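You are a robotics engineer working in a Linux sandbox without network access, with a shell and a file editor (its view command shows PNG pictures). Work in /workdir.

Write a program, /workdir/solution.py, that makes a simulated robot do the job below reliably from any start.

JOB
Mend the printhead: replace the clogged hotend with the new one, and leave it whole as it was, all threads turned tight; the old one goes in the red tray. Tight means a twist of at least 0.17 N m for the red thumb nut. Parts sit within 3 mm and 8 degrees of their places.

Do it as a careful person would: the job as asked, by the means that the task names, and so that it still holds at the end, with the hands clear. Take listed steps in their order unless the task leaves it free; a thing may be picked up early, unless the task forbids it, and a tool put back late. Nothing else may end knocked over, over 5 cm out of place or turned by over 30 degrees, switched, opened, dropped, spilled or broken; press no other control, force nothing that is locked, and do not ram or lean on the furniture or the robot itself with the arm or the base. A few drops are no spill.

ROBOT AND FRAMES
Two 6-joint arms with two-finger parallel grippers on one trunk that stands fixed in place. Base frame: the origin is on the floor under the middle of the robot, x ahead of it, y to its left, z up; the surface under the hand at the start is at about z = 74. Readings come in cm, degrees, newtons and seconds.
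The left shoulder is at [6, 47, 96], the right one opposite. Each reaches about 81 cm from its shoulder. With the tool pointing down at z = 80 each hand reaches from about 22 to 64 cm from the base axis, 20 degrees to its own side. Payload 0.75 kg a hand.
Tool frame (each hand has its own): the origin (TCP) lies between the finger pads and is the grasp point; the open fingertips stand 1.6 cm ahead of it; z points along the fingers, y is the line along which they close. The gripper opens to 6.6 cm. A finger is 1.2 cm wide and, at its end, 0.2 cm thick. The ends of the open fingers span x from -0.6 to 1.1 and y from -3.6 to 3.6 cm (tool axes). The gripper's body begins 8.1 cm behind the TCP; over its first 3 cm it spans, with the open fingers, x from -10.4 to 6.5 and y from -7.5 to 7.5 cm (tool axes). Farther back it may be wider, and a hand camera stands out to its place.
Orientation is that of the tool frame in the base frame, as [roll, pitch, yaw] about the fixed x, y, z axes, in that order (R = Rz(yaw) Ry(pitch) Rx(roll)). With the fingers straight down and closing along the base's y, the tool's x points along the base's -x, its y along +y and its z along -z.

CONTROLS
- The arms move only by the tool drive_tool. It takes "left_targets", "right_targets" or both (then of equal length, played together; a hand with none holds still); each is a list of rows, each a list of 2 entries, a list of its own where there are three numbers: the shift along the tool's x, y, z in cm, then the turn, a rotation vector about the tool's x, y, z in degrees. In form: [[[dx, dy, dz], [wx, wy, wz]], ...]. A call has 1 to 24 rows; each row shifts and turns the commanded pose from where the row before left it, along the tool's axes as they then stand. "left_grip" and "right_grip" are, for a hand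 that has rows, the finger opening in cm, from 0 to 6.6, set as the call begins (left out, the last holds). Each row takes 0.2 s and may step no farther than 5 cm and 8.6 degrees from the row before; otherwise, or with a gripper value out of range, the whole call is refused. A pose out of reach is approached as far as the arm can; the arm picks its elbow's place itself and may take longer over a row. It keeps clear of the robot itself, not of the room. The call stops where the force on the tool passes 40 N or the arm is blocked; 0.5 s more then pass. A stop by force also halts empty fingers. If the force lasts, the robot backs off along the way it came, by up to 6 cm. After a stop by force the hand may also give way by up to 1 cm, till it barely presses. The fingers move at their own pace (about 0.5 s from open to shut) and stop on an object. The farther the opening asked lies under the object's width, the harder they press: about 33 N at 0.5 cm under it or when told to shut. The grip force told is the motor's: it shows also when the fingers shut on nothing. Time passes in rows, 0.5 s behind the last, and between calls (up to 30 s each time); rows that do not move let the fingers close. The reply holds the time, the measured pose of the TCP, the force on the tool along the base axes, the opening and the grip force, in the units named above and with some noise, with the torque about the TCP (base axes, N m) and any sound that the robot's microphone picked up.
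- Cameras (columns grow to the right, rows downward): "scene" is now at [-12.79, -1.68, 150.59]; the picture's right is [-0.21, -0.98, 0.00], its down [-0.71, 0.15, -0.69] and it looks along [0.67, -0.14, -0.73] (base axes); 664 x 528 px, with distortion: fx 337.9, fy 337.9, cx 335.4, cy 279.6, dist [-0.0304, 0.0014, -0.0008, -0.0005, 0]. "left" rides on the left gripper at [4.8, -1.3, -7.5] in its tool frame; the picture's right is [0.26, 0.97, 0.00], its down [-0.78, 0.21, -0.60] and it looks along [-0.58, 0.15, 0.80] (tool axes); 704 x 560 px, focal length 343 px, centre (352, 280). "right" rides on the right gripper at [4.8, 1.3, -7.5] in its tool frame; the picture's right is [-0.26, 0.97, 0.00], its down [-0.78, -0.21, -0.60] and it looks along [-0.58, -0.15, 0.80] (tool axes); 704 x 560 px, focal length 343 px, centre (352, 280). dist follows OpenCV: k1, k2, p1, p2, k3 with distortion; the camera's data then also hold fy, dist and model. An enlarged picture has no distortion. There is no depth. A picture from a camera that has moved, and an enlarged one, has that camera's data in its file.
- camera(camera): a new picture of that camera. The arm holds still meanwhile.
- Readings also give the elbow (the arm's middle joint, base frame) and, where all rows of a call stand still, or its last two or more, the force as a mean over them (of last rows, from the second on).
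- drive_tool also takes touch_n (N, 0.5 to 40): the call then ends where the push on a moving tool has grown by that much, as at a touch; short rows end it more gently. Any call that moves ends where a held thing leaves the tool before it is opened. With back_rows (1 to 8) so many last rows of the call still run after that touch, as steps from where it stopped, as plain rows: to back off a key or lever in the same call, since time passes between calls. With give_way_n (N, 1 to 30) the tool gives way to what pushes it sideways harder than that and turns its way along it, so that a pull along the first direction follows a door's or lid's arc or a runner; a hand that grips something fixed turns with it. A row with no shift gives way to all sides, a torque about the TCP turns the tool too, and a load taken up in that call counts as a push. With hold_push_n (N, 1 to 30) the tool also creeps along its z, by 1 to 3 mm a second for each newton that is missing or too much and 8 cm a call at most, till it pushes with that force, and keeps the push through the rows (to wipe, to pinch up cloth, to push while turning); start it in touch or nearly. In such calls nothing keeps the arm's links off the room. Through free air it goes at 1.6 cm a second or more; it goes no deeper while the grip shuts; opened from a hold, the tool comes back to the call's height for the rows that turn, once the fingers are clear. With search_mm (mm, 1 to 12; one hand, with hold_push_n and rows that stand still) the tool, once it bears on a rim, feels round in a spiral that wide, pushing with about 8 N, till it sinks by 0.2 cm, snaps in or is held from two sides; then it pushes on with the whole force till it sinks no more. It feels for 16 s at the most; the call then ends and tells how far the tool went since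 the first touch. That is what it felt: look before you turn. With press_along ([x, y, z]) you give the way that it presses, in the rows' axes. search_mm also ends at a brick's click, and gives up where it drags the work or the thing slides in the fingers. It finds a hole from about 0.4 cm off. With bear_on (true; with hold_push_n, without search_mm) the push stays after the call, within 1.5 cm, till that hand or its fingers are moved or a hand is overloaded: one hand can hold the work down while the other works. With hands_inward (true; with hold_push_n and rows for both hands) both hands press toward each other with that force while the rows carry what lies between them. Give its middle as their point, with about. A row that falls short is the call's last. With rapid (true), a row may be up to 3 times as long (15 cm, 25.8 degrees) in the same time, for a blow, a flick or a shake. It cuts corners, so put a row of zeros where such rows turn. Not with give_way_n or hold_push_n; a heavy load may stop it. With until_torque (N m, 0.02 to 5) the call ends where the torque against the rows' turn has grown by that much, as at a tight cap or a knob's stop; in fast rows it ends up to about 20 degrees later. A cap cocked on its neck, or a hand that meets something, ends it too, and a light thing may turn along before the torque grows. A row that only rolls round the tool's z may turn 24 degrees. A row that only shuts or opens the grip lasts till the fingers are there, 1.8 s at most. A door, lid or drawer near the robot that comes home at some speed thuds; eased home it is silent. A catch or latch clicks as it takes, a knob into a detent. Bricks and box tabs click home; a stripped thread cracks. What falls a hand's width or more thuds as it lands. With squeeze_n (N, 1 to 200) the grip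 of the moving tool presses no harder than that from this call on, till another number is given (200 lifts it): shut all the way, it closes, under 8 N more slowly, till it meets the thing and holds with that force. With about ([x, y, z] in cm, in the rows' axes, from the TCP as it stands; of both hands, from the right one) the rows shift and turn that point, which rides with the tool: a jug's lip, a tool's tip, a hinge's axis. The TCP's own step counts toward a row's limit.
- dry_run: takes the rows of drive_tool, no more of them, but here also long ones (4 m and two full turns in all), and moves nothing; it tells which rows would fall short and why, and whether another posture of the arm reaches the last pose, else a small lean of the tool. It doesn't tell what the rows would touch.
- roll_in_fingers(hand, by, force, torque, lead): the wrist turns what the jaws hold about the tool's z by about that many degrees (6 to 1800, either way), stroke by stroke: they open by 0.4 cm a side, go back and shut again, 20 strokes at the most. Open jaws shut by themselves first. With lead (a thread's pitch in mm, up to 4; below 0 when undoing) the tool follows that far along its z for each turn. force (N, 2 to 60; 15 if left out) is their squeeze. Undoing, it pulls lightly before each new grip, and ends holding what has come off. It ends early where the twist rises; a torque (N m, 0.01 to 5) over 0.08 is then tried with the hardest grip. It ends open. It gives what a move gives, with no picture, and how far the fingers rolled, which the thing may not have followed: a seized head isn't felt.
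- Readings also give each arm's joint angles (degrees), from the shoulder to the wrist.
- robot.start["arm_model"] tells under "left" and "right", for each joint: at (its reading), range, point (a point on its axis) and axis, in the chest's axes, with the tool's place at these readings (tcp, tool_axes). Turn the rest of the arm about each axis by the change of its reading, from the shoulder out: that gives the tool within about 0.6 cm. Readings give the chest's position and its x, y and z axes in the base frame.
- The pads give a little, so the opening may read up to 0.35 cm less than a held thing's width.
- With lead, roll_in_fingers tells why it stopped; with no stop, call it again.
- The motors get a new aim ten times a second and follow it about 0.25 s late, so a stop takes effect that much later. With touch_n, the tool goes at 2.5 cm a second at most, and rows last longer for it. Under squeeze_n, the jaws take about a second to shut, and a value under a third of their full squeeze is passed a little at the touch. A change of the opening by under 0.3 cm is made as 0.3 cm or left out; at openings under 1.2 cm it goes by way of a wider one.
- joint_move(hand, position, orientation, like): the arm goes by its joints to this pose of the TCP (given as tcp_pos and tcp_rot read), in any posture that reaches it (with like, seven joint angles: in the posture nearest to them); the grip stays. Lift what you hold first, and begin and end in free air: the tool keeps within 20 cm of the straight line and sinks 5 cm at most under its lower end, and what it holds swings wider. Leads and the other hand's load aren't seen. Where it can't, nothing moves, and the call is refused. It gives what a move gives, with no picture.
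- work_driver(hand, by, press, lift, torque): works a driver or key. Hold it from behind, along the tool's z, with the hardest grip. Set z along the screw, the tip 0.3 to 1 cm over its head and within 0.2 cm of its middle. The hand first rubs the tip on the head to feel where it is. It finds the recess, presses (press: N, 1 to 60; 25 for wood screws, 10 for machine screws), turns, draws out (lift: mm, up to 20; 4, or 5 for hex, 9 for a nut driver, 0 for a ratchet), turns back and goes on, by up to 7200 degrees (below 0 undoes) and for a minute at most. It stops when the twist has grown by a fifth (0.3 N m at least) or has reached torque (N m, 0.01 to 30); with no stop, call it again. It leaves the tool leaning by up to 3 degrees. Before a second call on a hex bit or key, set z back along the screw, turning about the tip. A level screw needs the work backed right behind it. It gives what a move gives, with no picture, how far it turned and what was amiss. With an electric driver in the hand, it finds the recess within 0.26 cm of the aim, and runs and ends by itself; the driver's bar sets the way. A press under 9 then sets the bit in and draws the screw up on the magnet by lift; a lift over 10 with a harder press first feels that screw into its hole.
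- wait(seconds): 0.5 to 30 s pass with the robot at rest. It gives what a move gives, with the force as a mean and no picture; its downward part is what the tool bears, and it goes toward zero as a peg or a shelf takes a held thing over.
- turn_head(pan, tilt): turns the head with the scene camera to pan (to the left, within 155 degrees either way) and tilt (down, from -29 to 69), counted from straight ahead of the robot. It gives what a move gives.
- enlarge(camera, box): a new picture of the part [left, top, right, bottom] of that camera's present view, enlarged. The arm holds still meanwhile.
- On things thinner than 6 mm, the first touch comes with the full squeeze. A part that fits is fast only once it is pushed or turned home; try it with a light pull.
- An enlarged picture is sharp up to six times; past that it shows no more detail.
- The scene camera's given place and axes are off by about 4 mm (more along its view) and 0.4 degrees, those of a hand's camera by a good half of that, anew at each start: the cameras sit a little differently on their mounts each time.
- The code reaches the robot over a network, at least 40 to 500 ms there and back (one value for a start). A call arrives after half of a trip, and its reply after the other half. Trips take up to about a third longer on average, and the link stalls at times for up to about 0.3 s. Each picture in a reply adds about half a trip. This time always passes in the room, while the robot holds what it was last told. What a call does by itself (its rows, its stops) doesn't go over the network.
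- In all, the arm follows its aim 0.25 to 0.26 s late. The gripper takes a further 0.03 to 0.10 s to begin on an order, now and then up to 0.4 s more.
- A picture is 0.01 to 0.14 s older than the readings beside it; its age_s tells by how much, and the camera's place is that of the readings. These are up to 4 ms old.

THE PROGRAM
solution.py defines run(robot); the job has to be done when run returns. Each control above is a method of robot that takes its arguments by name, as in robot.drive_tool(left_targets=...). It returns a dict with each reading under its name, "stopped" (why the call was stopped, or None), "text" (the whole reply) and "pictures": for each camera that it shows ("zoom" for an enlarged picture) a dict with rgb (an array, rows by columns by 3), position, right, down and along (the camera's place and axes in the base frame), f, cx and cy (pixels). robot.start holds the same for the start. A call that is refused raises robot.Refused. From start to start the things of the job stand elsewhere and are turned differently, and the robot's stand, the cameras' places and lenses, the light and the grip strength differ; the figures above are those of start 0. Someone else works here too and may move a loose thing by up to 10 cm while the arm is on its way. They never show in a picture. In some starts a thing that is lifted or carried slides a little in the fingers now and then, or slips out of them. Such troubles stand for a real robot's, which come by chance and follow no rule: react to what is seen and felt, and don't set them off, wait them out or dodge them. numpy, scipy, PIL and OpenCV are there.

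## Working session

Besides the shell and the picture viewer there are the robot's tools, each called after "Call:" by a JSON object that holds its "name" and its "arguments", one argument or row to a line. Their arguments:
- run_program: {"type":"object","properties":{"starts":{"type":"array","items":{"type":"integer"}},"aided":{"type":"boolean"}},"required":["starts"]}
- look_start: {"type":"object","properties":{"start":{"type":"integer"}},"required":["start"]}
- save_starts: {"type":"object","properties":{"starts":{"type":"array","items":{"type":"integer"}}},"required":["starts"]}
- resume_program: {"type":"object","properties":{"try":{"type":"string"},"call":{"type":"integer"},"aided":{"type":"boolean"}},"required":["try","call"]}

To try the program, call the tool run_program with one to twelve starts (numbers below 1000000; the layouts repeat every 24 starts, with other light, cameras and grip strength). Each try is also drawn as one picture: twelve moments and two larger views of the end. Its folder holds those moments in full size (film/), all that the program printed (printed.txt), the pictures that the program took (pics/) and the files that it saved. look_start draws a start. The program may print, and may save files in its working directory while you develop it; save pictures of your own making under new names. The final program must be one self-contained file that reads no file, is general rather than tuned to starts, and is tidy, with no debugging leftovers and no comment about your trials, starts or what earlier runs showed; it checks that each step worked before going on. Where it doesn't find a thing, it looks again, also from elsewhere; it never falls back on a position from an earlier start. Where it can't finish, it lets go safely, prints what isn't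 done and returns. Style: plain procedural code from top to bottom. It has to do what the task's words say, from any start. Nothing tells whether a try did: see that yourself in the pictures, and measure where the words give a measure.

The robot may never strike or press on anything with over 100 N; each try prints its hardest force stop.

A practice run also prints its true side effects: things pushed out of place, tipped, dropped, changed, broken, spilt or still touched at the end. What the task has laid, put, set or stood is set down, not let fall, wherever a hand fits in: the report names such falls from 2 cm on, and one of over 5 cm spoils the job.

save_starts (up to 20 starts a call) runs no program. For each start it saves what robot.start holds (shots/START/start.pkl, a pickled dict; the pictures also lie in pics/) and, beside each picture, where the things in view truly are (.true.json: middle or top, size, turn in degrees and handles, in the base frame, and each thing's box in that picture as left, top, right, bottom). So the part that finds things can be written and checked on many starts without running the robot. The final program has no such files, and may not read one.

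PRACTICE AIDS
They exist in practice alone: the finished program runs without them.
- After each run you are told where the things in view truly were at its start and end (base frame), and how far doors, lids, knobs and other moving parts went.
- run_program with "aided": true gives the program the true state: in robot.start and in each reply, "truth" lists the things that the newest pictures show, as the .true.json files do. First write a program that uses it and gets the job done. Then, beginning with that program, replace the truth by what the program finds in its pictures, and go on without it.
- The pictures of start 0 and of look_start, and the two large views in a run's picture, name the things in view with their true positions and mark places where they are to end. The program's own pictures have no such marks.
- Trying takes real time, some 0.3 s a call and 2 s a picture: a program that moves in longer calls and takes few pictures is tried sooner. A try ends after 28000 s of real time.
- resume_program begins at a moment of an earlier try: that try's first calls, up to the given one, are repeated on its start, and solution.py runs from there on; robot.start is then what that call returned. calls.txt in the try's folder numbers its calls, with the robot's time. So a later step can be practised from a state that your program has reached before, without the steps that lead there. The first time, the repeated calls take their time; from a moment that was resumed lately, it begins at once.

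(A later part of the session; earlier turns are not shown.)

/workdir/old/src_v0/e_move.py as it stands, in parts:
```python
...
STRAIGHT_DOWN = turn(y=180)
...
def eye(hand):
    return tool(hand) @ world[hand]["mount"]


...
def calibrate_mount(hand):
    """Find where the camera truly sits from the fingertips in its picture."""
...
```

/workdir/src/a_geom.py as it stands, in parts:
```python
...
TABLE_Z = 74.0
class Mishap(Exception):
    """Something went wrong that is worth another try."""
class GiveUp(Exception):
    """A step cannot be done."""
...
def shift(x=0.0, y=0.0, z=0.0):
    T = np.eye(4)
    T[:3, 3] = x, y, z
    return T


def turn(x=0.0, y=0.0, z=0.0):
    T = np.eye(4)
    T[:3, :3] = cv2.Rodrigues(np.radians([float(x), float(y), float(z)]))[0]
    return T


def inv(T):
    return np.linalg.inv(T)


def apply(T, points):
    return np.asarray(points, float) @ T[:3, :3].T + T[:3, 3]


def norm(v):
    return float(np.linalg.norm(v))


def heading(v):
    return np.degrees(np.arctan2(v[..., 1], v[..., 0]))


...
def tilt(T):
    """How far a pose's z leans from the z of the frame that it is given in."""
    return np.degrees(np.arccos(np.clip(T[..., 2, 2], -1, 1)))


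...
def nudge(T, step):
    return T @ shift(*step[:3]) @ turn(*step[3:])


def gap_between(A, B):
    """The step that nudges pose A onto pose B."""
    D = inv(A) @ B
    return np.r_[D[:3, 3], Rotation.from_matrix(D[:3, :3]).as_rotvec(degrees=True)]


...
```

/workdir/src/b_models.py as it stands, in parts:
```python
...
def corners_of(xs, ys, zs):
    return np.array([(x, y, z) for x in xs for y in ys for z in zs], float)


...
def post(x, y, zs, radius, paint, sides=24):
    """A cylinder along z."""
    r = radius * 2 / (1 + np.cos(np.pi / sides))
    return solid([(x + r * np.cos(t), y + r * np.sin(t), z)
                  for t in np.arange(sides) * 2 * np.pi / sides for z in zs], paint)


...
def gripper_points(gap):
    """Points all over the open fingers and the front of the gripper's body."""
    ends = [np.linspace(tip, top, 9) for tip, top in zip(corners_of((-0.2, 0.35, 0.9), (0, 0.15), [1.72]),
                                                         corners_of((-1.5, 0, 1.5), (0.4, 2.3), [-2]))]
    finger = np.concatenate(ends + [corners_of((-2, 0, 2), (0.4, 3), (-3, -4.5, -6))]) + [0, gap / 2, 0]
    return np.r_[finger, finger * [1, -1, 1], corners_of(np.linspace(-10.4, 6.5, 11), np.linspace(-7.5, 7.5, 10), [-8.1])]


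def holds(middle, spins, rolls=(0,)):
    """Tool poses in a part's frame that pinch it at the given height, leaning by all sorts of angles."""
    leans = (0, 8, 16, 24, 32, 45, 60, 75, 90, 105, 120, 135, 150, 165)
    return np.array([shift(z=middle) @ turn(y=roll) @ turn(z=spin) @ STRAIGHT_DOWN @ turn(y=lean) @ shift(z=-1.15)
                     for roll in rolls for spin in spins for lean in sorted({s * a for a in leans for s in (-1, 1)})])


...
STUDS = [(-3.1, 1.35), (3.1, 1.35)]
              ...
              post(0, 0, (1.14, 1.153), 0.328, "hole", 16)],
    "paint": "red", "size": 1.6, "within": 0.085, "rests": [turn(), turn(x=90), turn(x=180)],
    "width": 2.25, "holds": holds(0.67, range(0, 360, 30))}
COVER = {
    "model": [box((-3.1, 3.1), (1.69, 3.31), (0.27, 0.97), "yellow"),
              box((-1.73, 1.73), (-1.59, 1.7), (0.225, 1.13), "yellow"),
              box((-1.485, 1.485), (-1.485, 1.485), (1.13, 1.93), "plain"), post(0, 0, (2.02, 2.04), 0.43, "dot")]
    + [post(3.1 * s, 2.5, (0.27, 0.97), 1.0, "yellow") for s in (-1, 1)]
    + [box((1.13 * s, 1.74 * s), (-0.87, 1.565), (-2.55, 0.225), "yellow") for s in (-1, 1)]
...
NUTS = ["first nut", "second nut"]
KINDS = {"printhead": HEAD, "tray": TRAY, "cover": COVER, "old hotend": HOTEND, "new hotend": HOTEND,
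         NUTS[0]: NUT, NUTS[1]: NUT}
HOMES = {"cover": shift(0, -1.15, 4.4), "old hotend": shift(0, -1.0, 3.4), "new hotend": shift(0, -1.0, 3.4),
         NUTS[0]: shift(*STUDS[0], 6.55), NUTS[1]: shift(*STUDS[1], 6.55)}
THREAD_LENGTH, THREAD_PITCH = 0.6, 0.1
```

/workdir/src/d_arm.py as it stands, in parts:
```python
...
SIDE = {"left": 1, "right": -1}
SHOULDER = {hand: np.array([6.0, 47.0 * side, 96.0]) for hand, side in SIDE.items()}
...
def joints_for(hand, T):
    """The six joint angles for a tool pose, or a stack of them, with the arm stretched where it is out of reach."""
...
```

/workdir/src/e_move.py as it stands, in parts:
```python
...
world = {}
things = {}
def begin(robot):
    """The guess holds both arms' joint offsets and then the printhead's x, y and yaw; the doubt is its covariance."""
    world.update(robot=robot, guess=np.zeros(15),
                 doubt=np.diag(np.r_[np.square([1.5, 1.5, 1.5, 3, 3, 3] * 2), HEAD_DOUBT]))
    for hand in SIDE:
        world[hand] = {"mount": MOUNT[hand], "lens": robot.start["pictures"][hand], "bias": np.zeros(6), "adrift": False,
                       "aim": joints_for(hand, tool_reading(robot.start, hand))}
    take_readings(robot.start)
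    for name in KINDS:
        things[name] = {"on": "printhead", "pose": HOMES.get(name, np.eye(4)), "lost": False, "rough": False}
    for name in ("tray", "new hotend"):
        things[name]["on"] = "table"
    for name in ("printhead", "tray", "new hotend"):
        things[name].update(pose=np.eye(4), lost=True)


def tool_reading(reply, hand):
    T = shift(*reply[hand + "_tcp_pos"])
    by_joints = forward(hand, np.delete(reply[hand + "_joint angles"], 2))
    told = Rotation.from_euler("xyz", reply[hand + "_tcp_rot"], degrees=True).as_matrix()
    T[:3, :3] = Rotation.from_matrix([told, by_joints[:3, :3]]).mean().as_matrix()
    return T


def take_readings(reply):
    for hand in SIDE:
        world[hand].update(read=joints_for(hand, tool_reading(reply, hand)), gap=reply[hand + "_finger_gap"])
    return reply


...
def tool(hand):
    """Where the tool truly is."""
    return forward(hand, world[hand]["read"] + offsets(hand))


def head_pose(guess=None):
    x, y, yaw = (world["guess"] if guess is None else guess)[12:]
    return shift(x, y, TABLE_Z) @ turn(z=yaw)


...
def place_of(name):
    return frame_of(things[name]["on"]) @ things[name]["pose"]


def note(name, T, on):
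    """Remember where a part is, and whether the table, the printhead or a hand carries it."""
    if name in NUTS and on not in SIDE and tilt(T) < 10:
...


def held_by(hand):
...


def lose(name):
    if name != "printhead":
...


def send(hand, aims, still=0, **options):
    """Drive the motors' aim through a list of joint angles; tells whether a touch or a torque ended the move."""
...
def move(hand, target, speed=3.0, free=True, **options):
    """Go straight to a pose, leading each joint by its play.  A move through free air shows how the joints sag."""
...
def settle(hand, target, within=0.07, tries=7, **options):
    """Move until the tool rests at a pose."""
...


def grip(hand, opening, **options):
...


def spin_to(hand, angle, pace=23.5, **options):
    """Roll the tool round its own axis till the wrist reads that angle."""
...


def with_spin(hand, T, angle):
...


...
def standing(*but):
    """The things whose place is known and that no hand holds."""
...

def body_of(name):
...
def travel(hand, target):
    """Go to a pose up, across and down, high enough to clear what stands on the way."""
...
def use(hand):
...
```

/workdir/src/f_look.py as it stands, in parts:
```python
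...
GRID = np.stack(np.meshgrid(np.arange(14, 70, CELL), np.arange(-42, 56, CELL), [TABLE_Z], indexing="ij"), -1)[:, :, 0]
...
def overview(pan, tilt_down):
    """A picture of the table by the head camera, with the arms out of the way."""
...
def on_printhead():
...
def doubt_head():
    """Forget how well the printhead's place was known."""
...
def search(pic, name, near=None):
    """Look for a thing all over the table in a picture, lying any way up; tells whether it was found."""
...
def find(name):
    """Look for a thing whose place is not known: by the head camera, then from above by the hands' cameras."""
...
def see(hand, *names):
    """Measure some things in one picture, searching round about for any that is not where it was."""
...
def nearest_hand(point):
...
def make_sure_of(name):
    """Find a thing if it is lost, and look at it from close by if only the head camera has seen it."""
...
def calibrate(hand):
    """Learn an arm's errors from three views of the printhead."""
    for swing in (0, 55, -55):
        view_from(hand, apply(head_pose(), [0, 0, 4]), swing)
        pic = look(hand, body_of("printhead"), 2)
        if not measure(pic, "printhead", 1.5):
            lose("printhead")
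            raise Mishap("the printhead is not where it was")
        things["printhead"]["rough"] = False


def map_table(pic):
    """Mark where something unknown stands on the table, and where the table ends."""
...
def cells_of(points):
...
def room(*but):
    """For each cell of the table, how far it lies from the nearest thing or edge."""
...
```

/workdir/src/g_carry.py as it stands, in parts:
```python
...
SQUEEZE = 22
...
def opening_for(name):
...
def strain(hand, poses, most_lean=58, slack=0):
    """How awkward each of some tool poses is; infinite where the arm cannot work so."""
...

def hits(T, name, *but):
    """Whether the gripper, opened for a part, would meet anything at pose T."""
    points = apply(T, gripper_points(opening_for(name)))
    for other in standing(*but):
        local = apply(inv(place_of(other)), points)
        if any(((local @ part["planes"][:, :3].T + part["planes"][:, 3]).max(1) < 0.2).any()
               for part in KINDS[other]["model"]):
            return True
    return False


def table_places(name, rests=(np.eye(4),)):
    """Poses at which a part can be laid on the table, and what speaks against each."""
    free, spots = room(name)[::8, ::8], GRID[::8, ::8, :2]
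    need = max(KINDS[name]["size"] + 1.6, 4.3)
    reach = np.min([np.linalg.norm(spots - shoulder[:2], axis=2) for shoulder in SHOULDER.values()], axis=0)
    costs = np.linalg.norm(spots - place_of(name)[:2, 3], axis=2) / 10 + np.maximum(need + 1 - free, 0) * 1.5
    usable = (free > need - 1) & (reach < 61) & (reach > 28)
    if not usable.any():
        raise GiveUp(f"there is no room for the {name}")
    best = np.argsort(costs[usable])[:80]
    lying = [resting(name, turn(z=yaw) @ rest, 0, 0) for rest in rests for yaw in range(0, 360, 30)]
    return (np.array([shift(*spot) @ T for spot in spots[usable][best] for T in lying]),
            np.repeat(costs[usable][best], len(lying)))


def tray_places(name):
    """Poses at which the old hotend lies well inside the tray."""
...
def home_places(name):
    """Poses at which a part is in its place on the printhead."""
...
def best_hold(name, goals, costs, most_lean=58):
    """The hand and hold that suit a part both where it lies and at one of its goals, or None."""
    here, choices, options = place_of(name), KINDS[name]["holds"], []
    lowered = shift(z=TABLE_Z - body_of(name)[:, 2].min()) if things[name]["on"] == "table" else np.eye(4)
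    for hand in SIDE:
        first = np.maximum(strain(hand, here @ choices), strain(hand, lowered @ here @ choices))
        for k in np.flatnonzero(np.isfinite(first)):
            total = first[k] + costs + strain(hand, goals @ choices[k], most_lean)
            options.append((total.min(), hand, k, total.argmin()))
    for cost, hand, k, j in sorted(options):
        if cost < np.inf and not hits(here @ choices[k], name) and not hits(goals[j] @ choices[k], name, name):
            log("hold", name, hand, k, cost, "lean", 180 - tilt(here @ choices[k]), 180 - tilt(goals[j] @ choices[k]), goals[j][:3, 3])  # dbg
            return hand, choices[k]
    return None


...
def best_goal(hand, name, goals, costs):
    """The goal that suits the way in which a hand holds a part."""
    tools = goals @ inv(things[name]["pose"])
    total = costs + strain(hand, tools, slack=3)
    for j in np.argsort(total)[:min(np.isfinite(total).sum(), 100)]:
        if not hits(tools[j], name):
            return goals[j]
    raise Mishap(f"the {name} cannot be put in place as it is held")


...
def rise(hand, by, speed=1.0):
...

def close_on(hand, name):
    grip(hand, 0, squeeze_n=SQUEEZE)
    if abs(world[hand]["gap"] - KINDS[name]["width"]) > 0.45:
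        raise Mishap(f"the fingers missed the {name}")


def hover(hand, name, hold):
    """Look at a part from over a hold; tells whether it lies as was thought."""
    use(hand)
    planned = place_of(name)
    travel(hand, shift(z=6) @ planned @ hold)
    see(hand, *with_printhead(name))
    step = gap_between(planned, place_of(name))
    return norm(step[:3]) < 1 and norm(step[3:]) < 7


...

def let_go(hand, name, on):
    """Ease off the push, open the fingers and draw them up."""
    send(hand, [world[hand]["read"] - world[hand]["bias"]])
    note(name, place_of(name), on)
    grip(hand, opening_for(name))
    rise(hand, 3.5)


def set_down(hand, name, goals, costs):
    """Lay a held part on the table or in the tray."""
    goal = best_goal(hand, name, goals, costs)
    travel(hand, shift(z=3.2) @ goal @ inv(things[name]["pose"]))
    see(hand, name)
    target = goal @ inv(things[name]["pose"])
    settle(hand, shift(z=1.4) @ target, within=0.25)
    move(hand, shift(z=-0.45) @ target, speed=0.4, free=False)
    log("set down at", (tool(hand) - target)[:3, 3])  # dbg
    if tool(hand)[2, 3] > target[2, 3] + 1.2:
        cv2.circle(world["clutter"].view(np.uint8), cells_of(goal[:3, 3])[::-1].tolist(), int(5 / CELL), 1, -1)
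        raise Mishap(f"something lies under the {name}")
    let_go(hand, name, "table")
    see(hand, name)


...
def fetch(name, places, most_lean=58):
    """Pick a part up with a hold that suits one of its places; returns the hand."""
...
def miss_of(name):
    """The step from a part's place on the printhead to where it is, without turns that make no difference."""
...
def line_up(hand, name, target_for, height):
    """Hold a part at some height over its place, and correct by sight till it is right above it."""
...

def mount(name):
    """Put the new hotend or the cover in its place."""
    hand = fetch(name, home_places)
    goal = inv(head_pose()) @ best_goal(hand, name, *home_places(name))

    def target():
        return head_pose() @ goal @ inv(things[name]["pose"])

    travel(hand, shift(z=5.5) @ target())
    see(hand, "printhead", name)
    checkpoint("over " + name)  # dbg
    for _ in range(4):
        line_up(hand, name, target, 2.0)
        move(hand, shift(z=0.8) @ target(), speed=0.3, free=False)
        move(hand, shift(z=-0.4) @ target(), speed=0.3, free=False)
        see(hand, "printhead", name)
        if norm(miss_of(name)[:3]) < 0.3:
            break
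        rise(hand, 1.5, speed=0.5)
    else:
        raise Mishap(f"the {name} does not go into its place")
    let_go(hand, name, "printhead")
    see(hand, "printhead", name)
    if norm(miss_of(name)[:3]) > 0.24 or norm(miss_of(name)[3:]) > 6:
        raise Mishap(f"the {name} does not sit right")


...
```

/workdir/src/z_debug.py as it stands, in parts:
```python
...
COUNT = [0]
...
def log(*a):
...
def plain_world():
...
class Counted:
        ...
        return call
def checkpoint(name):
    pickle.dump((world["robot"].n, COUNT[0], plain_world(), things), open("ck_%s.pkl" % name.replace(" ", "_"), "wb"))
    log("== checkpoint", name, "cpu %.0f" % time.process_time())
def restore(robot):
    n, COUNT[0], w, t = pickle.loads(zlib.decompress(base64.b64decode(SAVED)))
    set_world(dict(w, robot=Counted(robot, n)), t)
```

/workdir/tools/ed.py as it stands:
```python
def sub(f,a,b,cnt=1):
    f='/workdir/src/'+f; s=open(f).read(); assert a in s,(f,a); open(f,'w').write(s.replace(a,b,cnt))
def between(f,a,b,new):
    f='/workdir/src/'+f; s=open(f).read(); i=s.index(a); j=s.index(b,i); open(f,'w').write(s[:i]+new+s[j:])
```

View /workdir/start0/pics/000_scene.png

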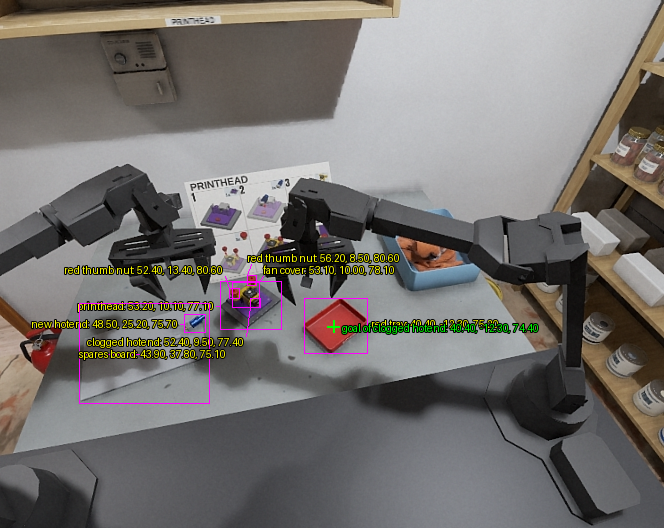

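```bash
cd /workdir && tail -n 75 runs/018_start1/log.txt | cut -c1-230; cat exp/e9.py; ls runs/018_start1 | head -50
```

```text
 415  639.1    turn -29 [-0.05, -0.32, 0.06] [([37.4, 7.3, 80.7], -91.0), ([37.1, 16.1, 75.1], -55.0)] [([38.3, 4.0, 77.1], -51.0)]
 416  640.0   l 1  pos [37.86  7.52 82.35] spin -41 F [0.8, -0.9, 0.7] Tz 0.01 gap 2.21  
 416  640.0    turn -41 [-0.03, -0.3, 0.01] [([37.4, 7.3, 80.7], -103.0), ([37.1, 16.1, 75.1], -55.0)] [([38.3, 4.0, 77.1], -51.0)]
 417  641.0   l 1  pos [37.89  7.52 82.33] spin -53 F [4.8, -3.8, 5.5] Tz 0.04 gap 2.21  
 417  641.0    turn -53 [0.19, 0.3, 0.04] [([37.4, 7.3, 80.7], -115.0), ([37.1, 16.1, 75.1], -55.0)] [([38.3, 4.0, 77.1], -51.0)]
 418  641.9   l 1  pos [37.88  7.52 82.33] spin -65 F [-1.7, 0.5, 0.3] Tz 0.03 gap 2.21  
 418  641.9    turn -65 [-0.11, -0.26, 0.03] [([37.4, 7.3, 80.7], -127.0), ([37.1, 16.1, 75.1], -55.0)] [([38.3, 4.0, 77.1], -51.0)]
 419  642.8   l 1  pos [37.88  7.52 82.33] spin -77 F [0.1, 0.4, 0.9] Tz 0.03 gap 2.21  
 419  642.8    turn -77 [-0.04, -0.27, 0.03] [([37.4, 7.3, 80.7], -139.0), ([37.1, 16.1, 75.1], -55.0)] [([38.3, 4.0, 77.1], -51.0)]
 420  643.7   l 1  pos [37.88  7.52 82.33] spin -89 F [0.3, 0.2, 0.2] Tz 0.02 gap 2.21  
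 420  643.7    turn -89 [-0.02, -0.18, 0.02] [([37.4, 7.3, 80.7], -152.0), ([37.1, 16.1, 75.1], -55.0)] [([38.3, 4.0, 77.1], -51.0)]
 421  644.6   l 1  pos [37.88  7.52 82.32] spin -101 F [-0.8, 2.9, 0.8] Tz 0.02 gap 2.21  
 421  644.6    turn -101 [-0.14, -0.23, 0.02] [([37.4, 7.3, 80.7], -163.0), ([37.1, 16.1, 75.1], -55.0)] [([38.3, 4.0, 77.1], -51.0)]
 422  645.5   l 1  pos [37.88  7.52 82.32] spin -113 F [0.4, -0.4, -0.2] Tz 0.00 gap 2.21  
 422  645.5    turn -113 [-0.05, -0.22, 0.0] [([37.4, 7.3, 80.7], -175.0), ([37.1, 16.1, 75.1], -55.0)] [([38.3, 4.0, 77.1], -51.0)]
 423  646.4   l 1  pos [37.88  7.53 82.32] spin -125 F [-0.9, 0.0, 0.3] Tz 0.01 gap 2.21  
 423  646.4    turn -125 [-0.02, -0.18, 0.01] [([37.4, 7.3, 80.7], 173.0), ([37.1, 16.1, 75.1], -55.0)] [([38.3, 4.0, 77.1], -51.0)]
 424  647.3   l 1  pos [37.88  7.53 82.32] spin -137 F [0.7, -1.3, -0.6] Tz 0.03 gap 2.21  
 424  647.3    turn -137 [0.09, -0.19, 0.03] [([37.4, 7.3, 80.7], 161.0), ([37.1, 16.1, 75.1], -55.0)] [([38.3, 4.0, 77.1], -51.0)]
 425  648.2   l 1  pos [37.88  7.53 82.31] spin -149 F [-1.2, 0.8, 0.8] Tz 0.02 gap 2.21  
 425  648.2    turn -149 [0.04, -0.23, 0.02] [([37.4, 7.3, 80.7], 149.0), ([37.1, 16.1, 75.1], -55.0)] [([38.3, 4.0, 77.1], -51.0)]
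 426  649.1   l 1  pos [37.88  7.53 82.31] spin -161 F [-0.6, 1.9, 0.0] Tz 0.02 gap 2.21  
 426  649.1    turn -161 [0.06, -0.23, 0.02] [([37.4, 7.3, 80.7], 137.0), ([37.1, 16.1, 75.1], -55.0)] [([38.3, 4.0, 77.1], -51.0)]
 427  650.2   l 1 {'left_grip': 2.95} pos [37.85  7.6  82.25] spin -161 F [0.7, -1.2, 0.0] Tz 0.01 gap 2.91  
 428  653.8   l 14  pos [37.84  7.62 82.25] spin 163 F [-0.7, 1.2, 1.1] Tz 0.05 gap 2.91  
 429  653.8 [p102]
 429  653.8    measure printhead printhead 0.99 innov [-0.02 -0.02 -0.03  0.29  0.09 -0.02] [38.82  4.23 73.97]
 429  653.8    measure first nut printhead 0.93 innov [-0.05 -0.   -0.03 -0.    0.   -0.  ] ('home', [-0.05, -0.02, -0.03, -0.0, -0.0, 78.16])
 430  655.2   l 1  pos [37.91  7.54 82.24] spin 163 F [-1.0, 0.8, 0.7] Tz -0.02 gap 2.91  
 430  655.2      off [-0.07 -0.01  0.1  -0.11 -0.17 -0.22] 
 431  656.3   l 1 {'squeeze_n': 22, 'left_grip': 0.0} pos [37.95  7.4  82.23] spin 163 F [-0.6, 1.8, 0.5] Tz 0.00 gap 2.21  
 431  656.3 height -0.03 [([37.4, 7.3, 80.7], 137.0), ([37.1, 16.1, 75.1], -55.0)]
 431  656.3 == checkpoint stroke5 cpu 2
 432  657.2   l 1  pos [37.93  7.39 82.23] spin 152 F [-1.4, 2.1, 0.2] Tz 0.00 gap 2.21  
 432  657.2    turn 151 [-0.13, -0.13, 0.0] [([37.4, 7.3, 80.6], 125.0), ([37.1, 16.1, 75.1], -55.0)] [([38.3, 4.0, 77.1], -51.0)]
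 433  658.1   l 1  pos [37.91  7.38 82.23] spin 139 F [-2.2, 2.8, -0.2] Tz 0.03 gap 2.21  
 433  658.1    turn 139 [-0.05, -0.09, 0.03] [([37.4, 7.3, 80.6], 112.0), ([37.1, 16.1, 75.1], -55.0)] [([38.3, 4.0, 77.1], -51.0)]
 434  659.0   l 1  pos [37.88  7.38 82.23] spin 127 F [-4.0, 4.9, 0.8] Tz -0.04 gap 2.21  
 434  659.0    turn 127 [-0.05, -0.11, -0.04] [([37.4, 7.3, 80.6], 100.0), ([37.1, 16.1, 75.1], -55.0)] [([38.3, 4.0, 77.1], -51.0)]
 435  659.9   l 1  pos [37.86  7.38 82.22] spin 115 F [-5.1, 4.6, 1.0] Tz 0.03 gap 2.21  
 435  659.9    turn 115 [-0.11, -0.25, 0.03] [([37.4, 7.3, 80.6], 88.0), ([37.1, 16.1, 75.1], -55.0)] [([38.3, 4.0, 77.1], -51.0)]
 436  660.8   l 1  pos [37.83  7.39 82.22] spin 103 F [-3.9, 5.6, 0.0] Tz -0.02 gap 2.21  
 436  660.8    turn 103 [-0.24, -0.31, -0.02] [([37.4, 7.3, 80.6], 76.0), ([37.1, 16.1, 75.1], -55.0)] [([38.3, 4.0, 77.1], -51.0)]
 437  661.7   l 1  pos [37.81  7.42 82.22] spin 91 F [-4.7, 4.8, -0.3] Tz 0.05 gap 2.21  
 437  661.7    turn 91 [-0.17, -0.29, 0.05] [([37.4, 7.3, 80.6], 64.0), ([37.1, 16.1, 75.1], -55.0)] [([38.3, 4.0, 77.1], -51.0)]
 438  662.6   l 1  pos [37.8   7.44 82.21] spin 79 F [-5.9, 6.8, -0.5] Tz 0.02 gap 2.21  
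 438  662.6    turn 79 [-0.24, -0.27, 0.02] [([37.4, 7.3, 80.6], 52.0), ([37.1, 16.1, 75.1], -55.0)] [([38.3, 4.0, 77.1], -51.0)]
 439  663.5   l 1  pos [37.78  7.47 82.21] spin 67 F [-4.6, 7.5, -0.2] Tz 0.01 gap 2.21  
 439  663.5    turn 67 [-0.13, -0.19, 0.01] [([37.4, 7.3, 80.6], 40.0), ([37.1, 16.1, 75.1], -55.0)] [([38.3, 4.0, 77.1], -51.0)]
 440  664.9   l 1  pos [37.78  7.48 82.22] spin 55 F [-5.4, 4.8, 0.7] Tz 0.10 gap 2.21  
 440  664.9    turn 55 [-0.27, 0.04, 0.1] [([37.4, 7.3, 80.6], 28.0), ([37.1, 16.1, 75.1], -55.0)] [([38.3, 4.0, 77.1], -51.0)]
 441  665.8   l 1  pos [37.79  7.5  82.21] spin 43 F [-0.5, 2.5, 6.1] Tz 0.07 gap 2.21  
 441  665.8    turn 43 [0.14, -0.02, 0.07] [([37.4, 7.3, 80.6], 16.0), ([37.1, 16.1, 75.1], -55.0)] [([38.3, 4.0, 77.1], -51.0)]
 442  666.7   l 1  pos [37.79  7.53 82.21] spin 31 F [0.7, -0.4, 7.7] Tz 0.06 gap 2.21  
 442  666.7    turn 31 [0.28, 0.19, 0.06] [([37.4, 7.3, 80.6], 4.0), ([37.1, 16.1, 75.1], -55.0)] [([38.3, 4.0, 77.1], -51.0)]
 443  667.6   l 1  pos [37.8   7.55 82.21] spin 19 F [0.6, -1.8, 8.1] Tz 0.06 gap 2.21  
 443  667.6    turn 19 [0.21, 0.09, 0.06] [([37.4, 7.3, 80.6], -8.0), ([37.1, 16.1, 75.1], -55.0)] [([38.3, 4.0, 77.1], -51.0)]
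 444  668.5   l 1  pos [37.81  7.57 82.21] spin 7 F [-1.1, 2.4, 3.8] Tz 0.05 gap 2.21  
 444  668.5    turn 7 [0.07, 0.09, 0.05] [([37.4, 7.3, 80.6], -20.0), ([37.1, 16.1, 75.1], -55.0)] [([38.3, 4.0, 77.1], -51.0)]
 445  669.4   l 1  pos [37.83  7.59 82.21] spin -5 F [-3.8, 5.1, 3.3] Tz 0.04 gap 2.21  
 445  669.4    turn -5 [0.0, -0.31, 0.04] [([37.4, 7.3, 80.6], -32.0), ([37.1, 16.1, 75.1], -55.0)] [([38.3, 4.0, 77.1], -51.0)]
 446  670.3   l 1  pos [37.85  7.61 82.22] spin -17 F [-4.3, 5.4, 2.1] Tz -0.01 gap 2.21  
 446  670.3    turn -17 [0.05, -0.26, -0.01] [([37.4, 7.3, 80.6], -44.0), ([37.1, 16.1, 75.1], -55.0)] [([38.3, 4.0, 77.1], -51.0)]
 447  671.2   l 1  pos [37.87  7.62 82.22] spin -29 F [-3.7, 5.8, 1.5] Tz 0.01 gap 2.21  
 447  671.2    turn -29 [0.16, -0.19, 0.01] [([37.4, 7.3, 80.6], -56.0), ([37.1, 16.1, 75.1], -55.0)] [([38.3, 4.0, 77.1], -51.0)]
 448  672.1   l 1  pos [37.89  7.62 82.21] spin -40 F [-0.6, 1.8, 3.0] Tz 0.13 gap 2.21  
 448  672.1    turn -41 [0.24, 0.32, 0.13] [([37.4, 7.3, 80.6], -68.0), ([37.1, 16.1, 75.1], -55.0)] [([38.3, 4.0, 77.1], -51.0)]
 449  673.0   l 1  pos [37.91  7.61 82.2 ] spin -52 F [0.5, -0.3, 4.5] Tz 0.26 gap 2.21  
 449  673.0    turn -53 [0.25, 0.26, 0.26] [([37.4, 7.3, 80.6], -79.0), ([37.1, 16.1, 75.1], -55.0)] [([38.3, 4.0, 77.1], -51.0)]
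 450  674.0   l 1  pos [37.96  7.65 82.2 ] spin -65 F [-0.1, -0.1, 4.7] Tz 0.38 gap 2.24  
 450  674.0    turn -65 [0.19, 0.19, 0.38] [([37.4, 7.3, 80.6], -86.0), ([37.1, 16.1, 75.1], -55.0)] [([38.3, 4.0, 77.1], -51.0)]
 450  674.0 == checkpoint tight cpu 2
 451  674.0 [p103]
 451  674.0    measure printhead printhead 0.83 innov [-0.02  0.05 -0.    0.12 -0.46  0.07] [38.86  4.27 74.  ]
 451  674.0    measure first nut left 0.97 innov [ 0.01 -0.06  0.11 -0.    0.   -0.  ] ('home', [-0.03, 0.06, 0.03, -0.71, -0.36, -149.52])
def tr(n): return [(t['centre'], t['yaw'], t['tilt']) for t in thing(world['robot'].last, n)]
def up(h, dz, **k): return move(h, shift(z=dz) @ tool(h), **k)
def run(robot):
    restore(robot); h = 'left'
    up(h, 4)
    T = shift(47, 15, TABLE_Z + 5.6 - 1.85) @ turn(z=20) @ STRAIGHT_DOWN
    move(h, shift(z=10) @ T); settle(h, shift(z=1.5) @ T, within=0.15)
    r = move(h, shift(z=-0.3) @ T, speed=0.4, learn=False); show('put', r, h)
    grip(h, 4.8); up(h, 6); grip(h, 6.6)
    look(h, around(shift(47, 15, TABLE_Z), (-5, 5), (-5, 5), (0, 5))); print(tr('fan cover'))
    checkpoint('cover_off')
    P = apply(head_pose(), [0, 0, 4])
    views = ((-45, 10), (30, 0), (-100, -10), (110, -10), (170, -15))
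    for yaw, pitch in views:
        move(h, view_pose(h, P, yaw, pitch, 18)); see_head(h, BARE)
    C = lambda z: head_pose() @ shift(0, -0.8, z) @ turn(z=90) @ STRAIGHT_DOWN
    settle(h, C(9), grip=3.6); see_head(h, BARE)
    settle(h, C(4.2), speed=0.7); see_head(h, BARE)
    checkpoint('at_hotend')
    r = grip(h, 0, squeeze_n=20); show('grip', r, h)
    for z in (4.7, 5.7, 7, 9):
        r = move(h, C(z), speed=0.4); show('lift', r, h); see_head(h, BARE); print(gap_between(C(4.2), tool(h)), tr('clogged hotend'), tr('printhead'))
    checkpoint('hotend_up')
    up(h, 3)
    T = shift(31, -7, TABLE_Z + 1.1 + 0.8) @ turn(z=20) @ STRAIGHT_DOWN
    move(h, shift(z=10) @ T); settle(h, shift(z=1.5) @ T, within=0.15)
    r = move(h, shift(z=-0.3) @ T, speed=0.4, learn=False); show('put', r, h)
    grip(h, 3.6); up(h, 5); grip(h, 6.6)
    look(h, around(shift(31, -7, TABLE_Z), (-4, 4), (-4, 4), (0, 3))); print(tr('clogged hotend'))
    up(h, 6)
    checkpoint('hotend_off')
    for yaw, pitch in views:
        move(h, view_pose(h, P, yaw, pitch, 18)); see_head(h, BARE)
    t = thing(robot.camera(camera='scene'), 'new hotend')[0]; print(t)
    for yaw, pitch in ((120, 10), (40, 0), (-40, 0), (-100, 10)):
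        move(h, view_pose(h, t['centre'], yaw, pitch, 17)); look(h, around(shift(*t['centre']), (-3.5, 3.5), (-3.5, 3.5), (-1, 1)))
    checkpoint('seen_new')
calls.txt
ck_stroke0.pkl
ck_stroke1.pkl
ck_stroke2.pkl
ck_stroke3.pkl
ck_stroke4.pkl
ck_stroke5.pkl
ck_tight.pkl
film
film.png
log.txt
p097.pkl
p098.pkl
p099.pkl
p100.pkl
p101.pkl
p102.pkl
p103.pkl
pics
printed.txt
solution.py
```

```bash
cd /workdir && cp -r src old/src_ctx2 && cat > /tmp/edit1.py <<'EOF'
exec(open('/workdir/tools/ed.py').read())
sub('b_models.py','"rests": [turn(), turn(x=90), turn(x=180)],\n    "width": 2.25','"rests": [turn(), turn(x=72), turn(x=90), turn(x=180)],\n    "width": 2.25')
sub('e_move.py','''world[hand].update(read=joints_for(hand, tool_reading(reply, hand)), gap=reply[hand + "_finger_gap"])''',
'''world[hand].update(read=joints_for(hand, tool_reading(reply, hand)), gap=reply[hand + "_finger_gap"],
                           twist=reply[hand + "_torque"][2])''')
between('g_carry.py','def hits(','def table_places','''def hits(T, opening, *but):
    """Whether the open gripper would meet anything at pose T."""
    points = apply(T, gripper_points(opening))
    for other in standing(*but):
        local = apply(inv(place_of(other)), points)
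        if any(((local @ part["planes"][:, :3].T + part["planes"][:, 3]).max(1) < 0.2).any()
               for part in KINDS[other]["model"]):
            return True
    return False


''')
sub('g_carry.py','''        if cost < np.inf and not hits(here @ choices[k], name) and not hits(goals[j] @ choices[k], name, name):''',
'''        if cost < np.inf and not hits(here @ choices[k], opening) and not hits(goals[j] @ choices[k], opening, name):''')
sub('g_carry.py','''    here, choices, options = place_of(name), KINDS[name]["holds"], []''','''    here, choices, opening, options = place_of(name), KINDS[name]["holds"], opening_for(name), []''')
sub('g_carry.py','''    total = costs + strain(hand, tools, slack=3)''','''    total = costs + np.minimum(strain(hand, tools), strain(hand, tools, slack=3) + 5)''')
sub('g_carry.py','''        if not hits(tools[j], name):''','''        if not hits(tools[j], opening_for(name)):''')
between('g_carry.py','def close_on','def hover','''def close_on(hand, name, width=None):
    grip(hand, 0, squeeze_n=SQUEEZE)
    if abs(world[hand]["gap"] - (width or KINDS[name]["width"])) > 0.45:
        raise Mishap(f"the fingers missed the {name}")


''')
between('g_carry.py','def let_go','def set_down','''def release(hand, opening):
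    """Ease off the push, open the fingers and draw them up."""
    send(hand, [world[hand]["read"] - world[hand]["bias"]])
    grip(hand, opening)
    rise(hand, 3.5)


def let_go(hand, name, on):
    note(name, place_of(name), on)
    release(hand, opening_for(name))


''')
s=open('/workdir/src/g_carry.py').read()
i=s.index('def mount(name)')
s=s[:i]+'''def seated(name):
    miss = miss_of(name)
    return name in standing() and things[name]["on"] == "printhead" and norm(miss[:3]) < 0.24 and norm(miss[3:]) < 6


def mount(name):
    """Put the new hotend or the cover in its place."""
    if seated(name):
        return
    hand = fetch(name, home_places)
    goal = inv(head_pose()) @ best_goal(hand, name, *home_places(name))

    def target():
        return head_pose() @ goal @ inv(things[name]["pose"])

    travel(hand, shift(z=5.5) @ target())
    see(hand, "printhead", name)
    checkpoint("over " + name)  # dbg
    for _ in range(4):
        line_up(hand, name, target, 2.0)
        move(hand, shift(z=0.8) @ target(), speed=0.3, free=False)
        move(hand, shift(z=-0.4) @ target(), speed=0.3, free=False)
        see(hand, "printhead", name)
        if norm(miss_of(name)[:3]) < 0.3:
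            break
        rise(hand, 1.5, speed=0.5)
    else:
        raise Mishap(f"the {name} does not go into its place")
    let_go(hand, name, "printhead")
    see(hand, "printhead", name)
    if not seated(name):
        raise Mishap(f"the {name} does not sit right")


def lay_aside(name):
    make_sure_of(name)
    if things[name]["on"] != "table" or room(name)[tuple(cells_of(place_of(name)[:3, 3]))] == 0:
        set_down(fetch(name, table_places), name, *table_places(name))


def scrap(name):
    """Lay the old hotend in the tray."""
    make_sure_of("tray")
    hand = fetch(name, tray_places)
    travel(hand, shift(z=6) @ best_goal(hand, name, *tray_places(name)) @ inv(things[name]["pose"]))
    see(hand, "tray", name)
    set_down(hand, name, *tray_places(name))
    if (np.abs(apply(inv(place_of("tray")), body_of(name))) > [6.7, 5.2, 3.3]).any():
        raise Mishap(f"the {name} is not inside the tray")
'''
open('/workdir/src/g_carry.py','w').write(s)
EOF
python3 /tmp/edit1.py
cat > src/h_drag.py <<'EOF'


# ---------------------------------------------------------------- dragging the printhead

UPRIGHT_REACH = 57.3
FOOTPRINT = np.concatenate([corners_of(np.linspace(-6.5, 6.5, 14), (-5.8, 5.8), [0]),
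                            corners_of((-6.5, 6.5), np.linspace(-5.8, 5.8, 12), [0])])


def handles():
    """Holds by which the printhead can be dragged, and the widths gripped: the cover, its fan or a stud's post."""
    if things["cover"]["on"] == "printhead":
        return [(HOMES["cover"] @ COVER["holds"], COVER["width"]), (HOMES["cover"] @ holds(1.95, (0, 180)), 3.0)]
    return [(shift(x, y) @ holds(3.8, range(0, 360, 30)), 1.55) for x, y in STUDS]


def drag(goals, costs):
    """Slide the printhead to the best of some poses that it has a clear way to; tells whether there was one."""
    start, free = head_pose(), room("printhead", *on_printhead())

    def clearance(T):
        cells = cells_of(np.linspace(apply(start, FOOTPRINT), apply(T, FOOTPRINT), 12))
        return free[tuple(np.clip(cells, 0, np.array(free.shape) - 1).T)].min()

    squeeze = np.maximum(min(clearance(start), 1.5) - np.array([clearance(T) for T in goals]), 0)
    options = []
    for hand in SIDE:
        for choices, width in handles():
            first = strain(hand, start @ choices, 35, slack=1)
            for hold, cost in zip(choices[np.isfinite(first)], first[np.isfinite(first)]):
                total = costs + 4 * squeeze + 0.2 * (cost + strain(hand, goals @ hold, 35, slack=1))
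                if total.min() < np.inf and not hits(start @ hold, width + 1):
                    options.append((total.min(), hand, hold, width, goals[total.argmin()]))
    if not options:
        return False
    cost, hand, hold, width, goal = min(options, key=lambda option: option[0])
    log("drag", hand, width, "lean", 180 - tilt(hold), "by", (goal - start)[:3, 3], "clear", clearance(start), clearance(goal), cost)  # dbg
    use(hand)
    travel(hand, shift(z=6) @ start @ hold)
    see(hand, "printhead")
    if norm((head_pose() - start)[:2, 3]) > 1.5:
        raise Mishap("the printhead is not where it was")
    move(hand, shift(z=3.2) @ head_pose() @ hold, grip=width + 1)
    see(hand, "printhead")
    settle(hand, shift(z=2.2) @ head_pose() @ hold, within=0.2)
    settle(hand, head_pose() @ hold, within=0.1, speed=0.7)
    close_on(hand, "printhead", width)
    hold, start = inv(head_pose()) @ tool(hand), head_pose()
    move(hand, goal @ hold, speed=0.5, free=False)
    move(hand, shift(*np.clip((goal @ hold - tool(hand))[:2, 3], -1.5, 1.5)) @ goal @ hold, speed=0.5, free=False)
    reached = tool(hand) @ inv(hold)
    world["guess"][12:] = *reached[:2, 3], heading(reached[:3, 0])
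    world["dragged"] = world["dragged"] @ inv(start) @ head_pose()
    doubt_head()
    release(hand, width + 1)
    see(hand, "printhead")
    return True


def beyond_reach(T):
    """How far the studs of a printhead at pose T lie beyond where a hand can work from straight above."""
    studs = apply(T, [(x, y, 0) for x, y in STUDS])
    return max(norm((stud - SHOULDER[nearest_hand(stud)])[:2]) for stud in studs) - UPRIGHT_REACH


def bring_in_reach():
    make_sure_of("printhead")
    for _ in range(3):
        if beyond_reach(head_pose()) < 0:
            return
        steps = [step for step in corners_of(np.arange(-12, 3), np.arange(-12, 13), [0])
                 if beyond_reach(shift(*step) @ head_pose()) < -1]
        if not steps or not drag(np.array([shift(*step) @ head_pose() for step in steps]), np.linalg.norm(steps, axis=1) / 2):
            break
    if beyond_reach(head_pose()) > 1:
        raise GiveUp("the printhead cannot be brought within reach")


def put_back():
    """Undo the dragging, as far as a hand reaches."""
    make_sure_of("printhead")
    for _ in range(2):
        step = gap_between(world["dragged"], np.eye(4))
        if norm(step[:3]) > 1.2 or abs(step[5]) > 8:
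            parts = np.linspace(1, 0.3, 15)
            drag(np.array([nudge(head_pose(), step * part) for part in parts]), (1 - parts) * norm(step[:3]) * 2)
    if norm(world["dragged"][:3, 3]) > 4:
        raise Mishap("the printhead does not go back to where it stood")
EOF
rm src/h_nuts.py
cat > src/i_nuts.py <<'EOF'


# ---------------------------------------------------------------- the nuts

STROKE = 163
NUT_HOLD = shift(z=1.82) @ STRAIGHT_DOWN
PER_STROKE = 2 * STROKE / 360 * THREAD_PITCH
TIGHT, TWIST_PER_DEGREE = 0.28, 0.011


def on_stud(hand, name, height, spin):
    """The tool's pose for a nut that stands at some height over its seat."""
    return with_spin(hand, head_pose() @ HOMES[name] @ shift(z=height) @ NUT_HOLD, spin)


def sits_on_stud(name):
    miss = miss_of(name)
    return norm(miss[:2]) < 0.3 and abs(miss[2]) < THREAD_LENGTH + 0.3 and norm(miss[3:]) < 8


def come_over_nut(name, way):
    """Bring a hand over a nut on its stud, wound up for a stroke that does it up (way 1) or undoes it (-1)."""
    hand = nearest_hand(place_of(name)[:3, 3])
    first = way * STROKE * SIDE[hand]
    use(hand)
    travel(hand, on_stud(hand, name, 5, world[hand]["read"][5]))
    spin_to(hand, first, grip=opening_for(name))
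    see(hand, "printhead", name)
    if beyond_reach(head_pose()) > 1:
        raise Mishap("the printhead is out of reach")
    settle(hand, on_stud(hand, name, miss_of(name)[2] + 2, first), within=0.2)
    return hand


def regrip(hand, name, spin):
    """Let go of a nut, roll the wrist back and grip the nut anew; returns its height over its seat."""
    if things[name]["on"] == hand:
        note(name, place_of(name), "printhead")
        grip(hand, opening_for(name) - 0.3)
        spin_to(hand, spin)
    see(hand, "printhead", name)
    if not sits_on_stud(name):
        lose(name)
        raise Mishap(f"the {name} is not on its stud")
    height = miss_of(name)[2]
    settle(hand, on_stud(hand, name, height, spin), within=0.09, speed=0.7)
    close_on(hand, name)
    note(name, place_of(name), hand)
    return height


def comes_off(hand):
    """Pull lightly at a nut."""
    start = tool(hand)
    move(hand, shift(z=0.7) @ start, speed=0.4, free=False)
    log("pull", tool(hand)[2, 3] - start[2, 3])  # dbg
    if tool(hand)[2, 3] > start[2, 3] + 0.35:
        return True
    send(hand, [world[hand]["read"] - world[hand]["bias"]])
    return False


def unscrew(name):
    """Take a nut off its stud and stand it on the table."""
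    bring_in_reach()
    if things[name]["on"] != "printhead":
        return lay_aside(name)
    hand = come_over_nut(name, -1)
    last, height = STROKE * SIDE[hand], miss_of(name)[2]
    for _ in range(12):
        height += 0.3 * (regrip(hand, name, -last) - height) + PER_STROKE
        spin_to(hand, last)
        if height > THREAD_LENGTH - 0.12 and comes_off(hand):
            break
    else:
        raise Mishap(f"the {name} does not come off")
    rise(hand, 2, speed=0.7)
    checkpoint("off " + name)  # dbg
    set_down(hand, name, *table_places(name))


def start_nut(name):
    """Set a nut on its stud and turn it till the thread has caught; returns the hand."""
    hand = fetch(name, home_places, most_lean=3)
    first = STROKE * SIDE[hand]

    def offset():
        return apply(things[name]["pose"], [0, 0, -1.15]) - apply(inv(NUT_HOLD), [0, 0, -1.15])

    def target():
        return on_stud(hand, name, THREAD_LENGTH, first) @ shift(*-offset())

    travel(hand, on_stud(hand, name, 3.2, world[hand]["read"][5]))
    for _ in range(4):
        spin_to(hand, first)
        see(hand, "printhead", name)
        line_up(hand, name, target, 0.7)
        log("in hand", offset(), 180 - tilt(things[name]["pose"]))  # dbg
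        if norm(offset()[:2]) > 0.25 or abs(offset()[2]) > 0.5 or tilt(things[name]["pose"]) < 174:
            raise Mishap(f"the {name} has shifted in the fingers")
        checkpoint("over " + name)  # dbg
        move(hand, shift(z=-0.45) @ target(), speed=0.3, free=False)
        log("bears at", miss_of(name))  # dbg
        if miss_of(name)[2] < THREAD_LENGTH + 0.3:
            spin_to(hand, -first, until_torque=0.2)
            if not comes_off(hand):
                return hand
        rise(hand, 0.8)
    raise Mishap(f"the {name} does not catch its thread")


def turn_till_tight(hand, last, idle):
    """Turn a nut on in short steps up to the stroke's end, watching the twist; tells whether it came tight."""
    twist, loaded = TIGHT - 0.05, 0
    while abs(last - world[hand]["read"][5]) > 4 and loaded < 45:
        step = min(np.clip((TIGHT + 0.04 - twist) / TWIST_PER_DEGREE, 5, 23), abs(last - world[hand]["read"][5]))
        spin_to(hand, world[hand]["read"][5] + np.sign(last) * step)
        idle.append(world[hand]["twist"])
        twist = idle[-1] - np.clip(np.median(idle), 0, 0.1)
        loaded = loaded + step if twist > 0.12 else 0
        if twist > TIGHT:
            return True
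    return loaded >= 45 and twist > 0.2


def screw_on(name):
    """Put a nut on its stud and turn it tight."""
    bring_in_reach()
    make_sure_of(name)
    hand = come_over_nut(name, 1) if sits_on_stud(name) else start_nut(name)
    first, height, idle = STROKE * SIDE[hand], miss_of(name)[2], [0.0]
    for _ in range(12):
        height += 0.4 * (regrip(hand, name, first) - height)
        log("height", height)  # dbg
        if height > PER_STROKE + 0.13:
            spin_to(hand, -first, until_torque=0.2)
            idle.append(world[hand]["twist"])
        if turn_till_tight(hand, -first, idle):
            break
        height -= PER_STROKE
    else:
        raise Mishap(f"the {name} does not come tight")
    let_go(hand, name, "printhead")
    see(hand, "printhead", name)
    if min(height, miss_of(name)[2]) > 0.25:
        unscrew(name)
        raise Mishap(f"the {name} jammed before it was home")
EOF
cat > src/j_job.py <<'EOF'


# ---------------------------------------------------------------- the job

def survey():
    """Find the things and the free room on the table."""
    pic = overview(5, 52)
    missing = [name for name in ("printhead", "tray", "new hotend") if things[name]["lost"] and not search(pic, name)]
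    world["clutter"] = np.zeros(GRID.shape[:2], bool)
    for name in missing:
        find(name)
    map_table(pic)


def get_ready(hand):
    grip(hand, 6.6)
    calibrate_mount(hand)
    if things["printhead"]["lost"]:
        find("printhead")
    calibrate(hand)


def free_hands():
    """Put down what is held, or leave it where it sits on the printhead, and draw the hands up."""
    for hand in SIDE:
        name = held_by(hand)
        if name and (sits_on_stud(name) if name in NUTS else norm(miss_of(name)[:3]) < 0.4):
            let_go(hand, name, "printhead")
        elif name:
            set_down(hand, name, *table_places(name, KINDS[name]["rests"]))
        elif tool(hand)[2, 3] < TABLE_Z + 12:
            release(hand, min(max(world[hand]["gap"] + 0.8, 3.2), 6.6))


def persist(step, *arguments):
    """Do a step, and after a mishap begin it anew from how things then stand."""
    for attempt in range(6):
        try:
            if attempt:
                free_hands()
            return step(*arguments)
        except Mishap as mishap:
            print(f"Trying again: {mishap}.")
            log("MISHAP", mishap, traceback.format_exc())  # dbg
    raise GiveUp("it went wrong too often")


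STEPS = [("find the things", survey), ("get the right hand ready", get_ready, "right"),
         ("get the left hand ready", get_ready, "left"),
         ("take off the first nut", unscrew, NUTS[0]), ("take off the second nut", unscrew, NUTS[1]),
         ("take off the cover", lay_aside, "cover"), ("put the old hotend in the tray", scrap, "old hotend"),
         ("fit the new hotend", mount, "new hotend"), ("fit the cover", mount, "cover"),
         ("tighten the first nut", screw_on, NUTS[0]), ("tighten the second nut", screw_on, NUTS[1]),
         ("put the printhead back", put_back)]


def run(robot):
    robot, done = debug_begin(robot)  # dbg
    if not done:  # dbg
        begin(robot)
    try:
        for _, step, *arguments in STEPS[done:]:
            persist(step, *arguments)
            done += 1
            checkpoint("step%d" % done, done)  # dbg
        print("The printhead is mended.")
    except (GiveUp, robot.Refused) as trouble:
        log("GIVEUP", traceback.format_exc())  # dbg
        print(f"Stopped: {trouble}. Not done: {', '.join(step[0] for step in STEPS[done:])}.")
    try:
        persist(free_hands)
        for hand in SIDE:
            persist(park, hand)
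    except (GiveUp, robot.Refused) as trouble:
        print(f"The hands could not be drawn clear: {trouble}.")
EOF
cat > /tmp/edit2.py <<'EOF'
exec(open('/workdir/tools/ed.py').read())
sub('e_move.py','world.update(robot=robot, guess=np.zeros(15),','world.update(robot=robot, guess=np.zeros(15), dragged=np.eye(4),')
between('z_debug.py','def checkpoint','def restore','''DONE = [0]
def checkpoint(name, done=None):
    if done: DONE[0] = done
    pickle.dump((world["robot"].n, COUNT[0], dict(plain_world(), done=DONE[0]), things), open("ck_%s.pkl" % name.replace(" ", "_"), "wb"))
    log("== checkpoint", name, "cpu %.0f" % time.process_time(), STEPS[done - 1][0] if done else "")
def debug_begin(robot):
    if "SAVED" not in globals(): return Counted(robot), 0
    restore(robot); DONE[0] = world["done"]
    return world["robot"], DONE[0]
''')
EOF
python3 /tmp/edit2.py; echo >> src/z_debug.py; tools/build.sh -; cat tools/s1.py
```

```text
exec(open('/workdir/tools/vis.py').read())
import time
verbose=len(sys.argv)>1
if not verbose: log=lambda *a:None
ims=[]
for s in [int(a) for a in sys.argv[1:]] or (0,2,5,8,9,11,12,13,15,20,22,23):
    d,pic=load('013_start%d/p002'%s); fresh(); t0=time.time(); out=''
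    for n,tn in (('printhead','printhead'),('tray','red tray'),('new hotend','new hotend')):
        ok=search(pic,n); t=[t for t in truth_of(s) if t['name']==tn and 'centre' in t][0]
        P=place_of(n); out+=' | %s %s %s %.0f t%.0f'%(n[:4],ok,P[:2,3]-t['centre'][:2],wrap(heading(P[:3,0])-t['yaw']),tilt(P))
    print(s,out,'%.1fs'%(time.time()-t0))
    map_table(pic); r=room()
    im=sample(pic['rgb'],project(pic,apply(inv(pic['pose']),GRID)))[:,:,::-1].copy()
    im[r==0]=im[r==0]//2+np.array([0,0,127],np.uint8); im[r>4.3]=im[r>4.3]//2+np.array([0,100,0],np.uint8); im[r>6]=im[r>6]//2+np.array([0,127,0],np.uint8)
    for h in SIDE: im[np.abs(np.linalg.norm(GRID[...,:2]-SHOULDER[h][:2],axis=2)-57.5)<0.15]=(255,0,0)
    ims.append(im[::-1,::-1])
grid(ims,3)
```

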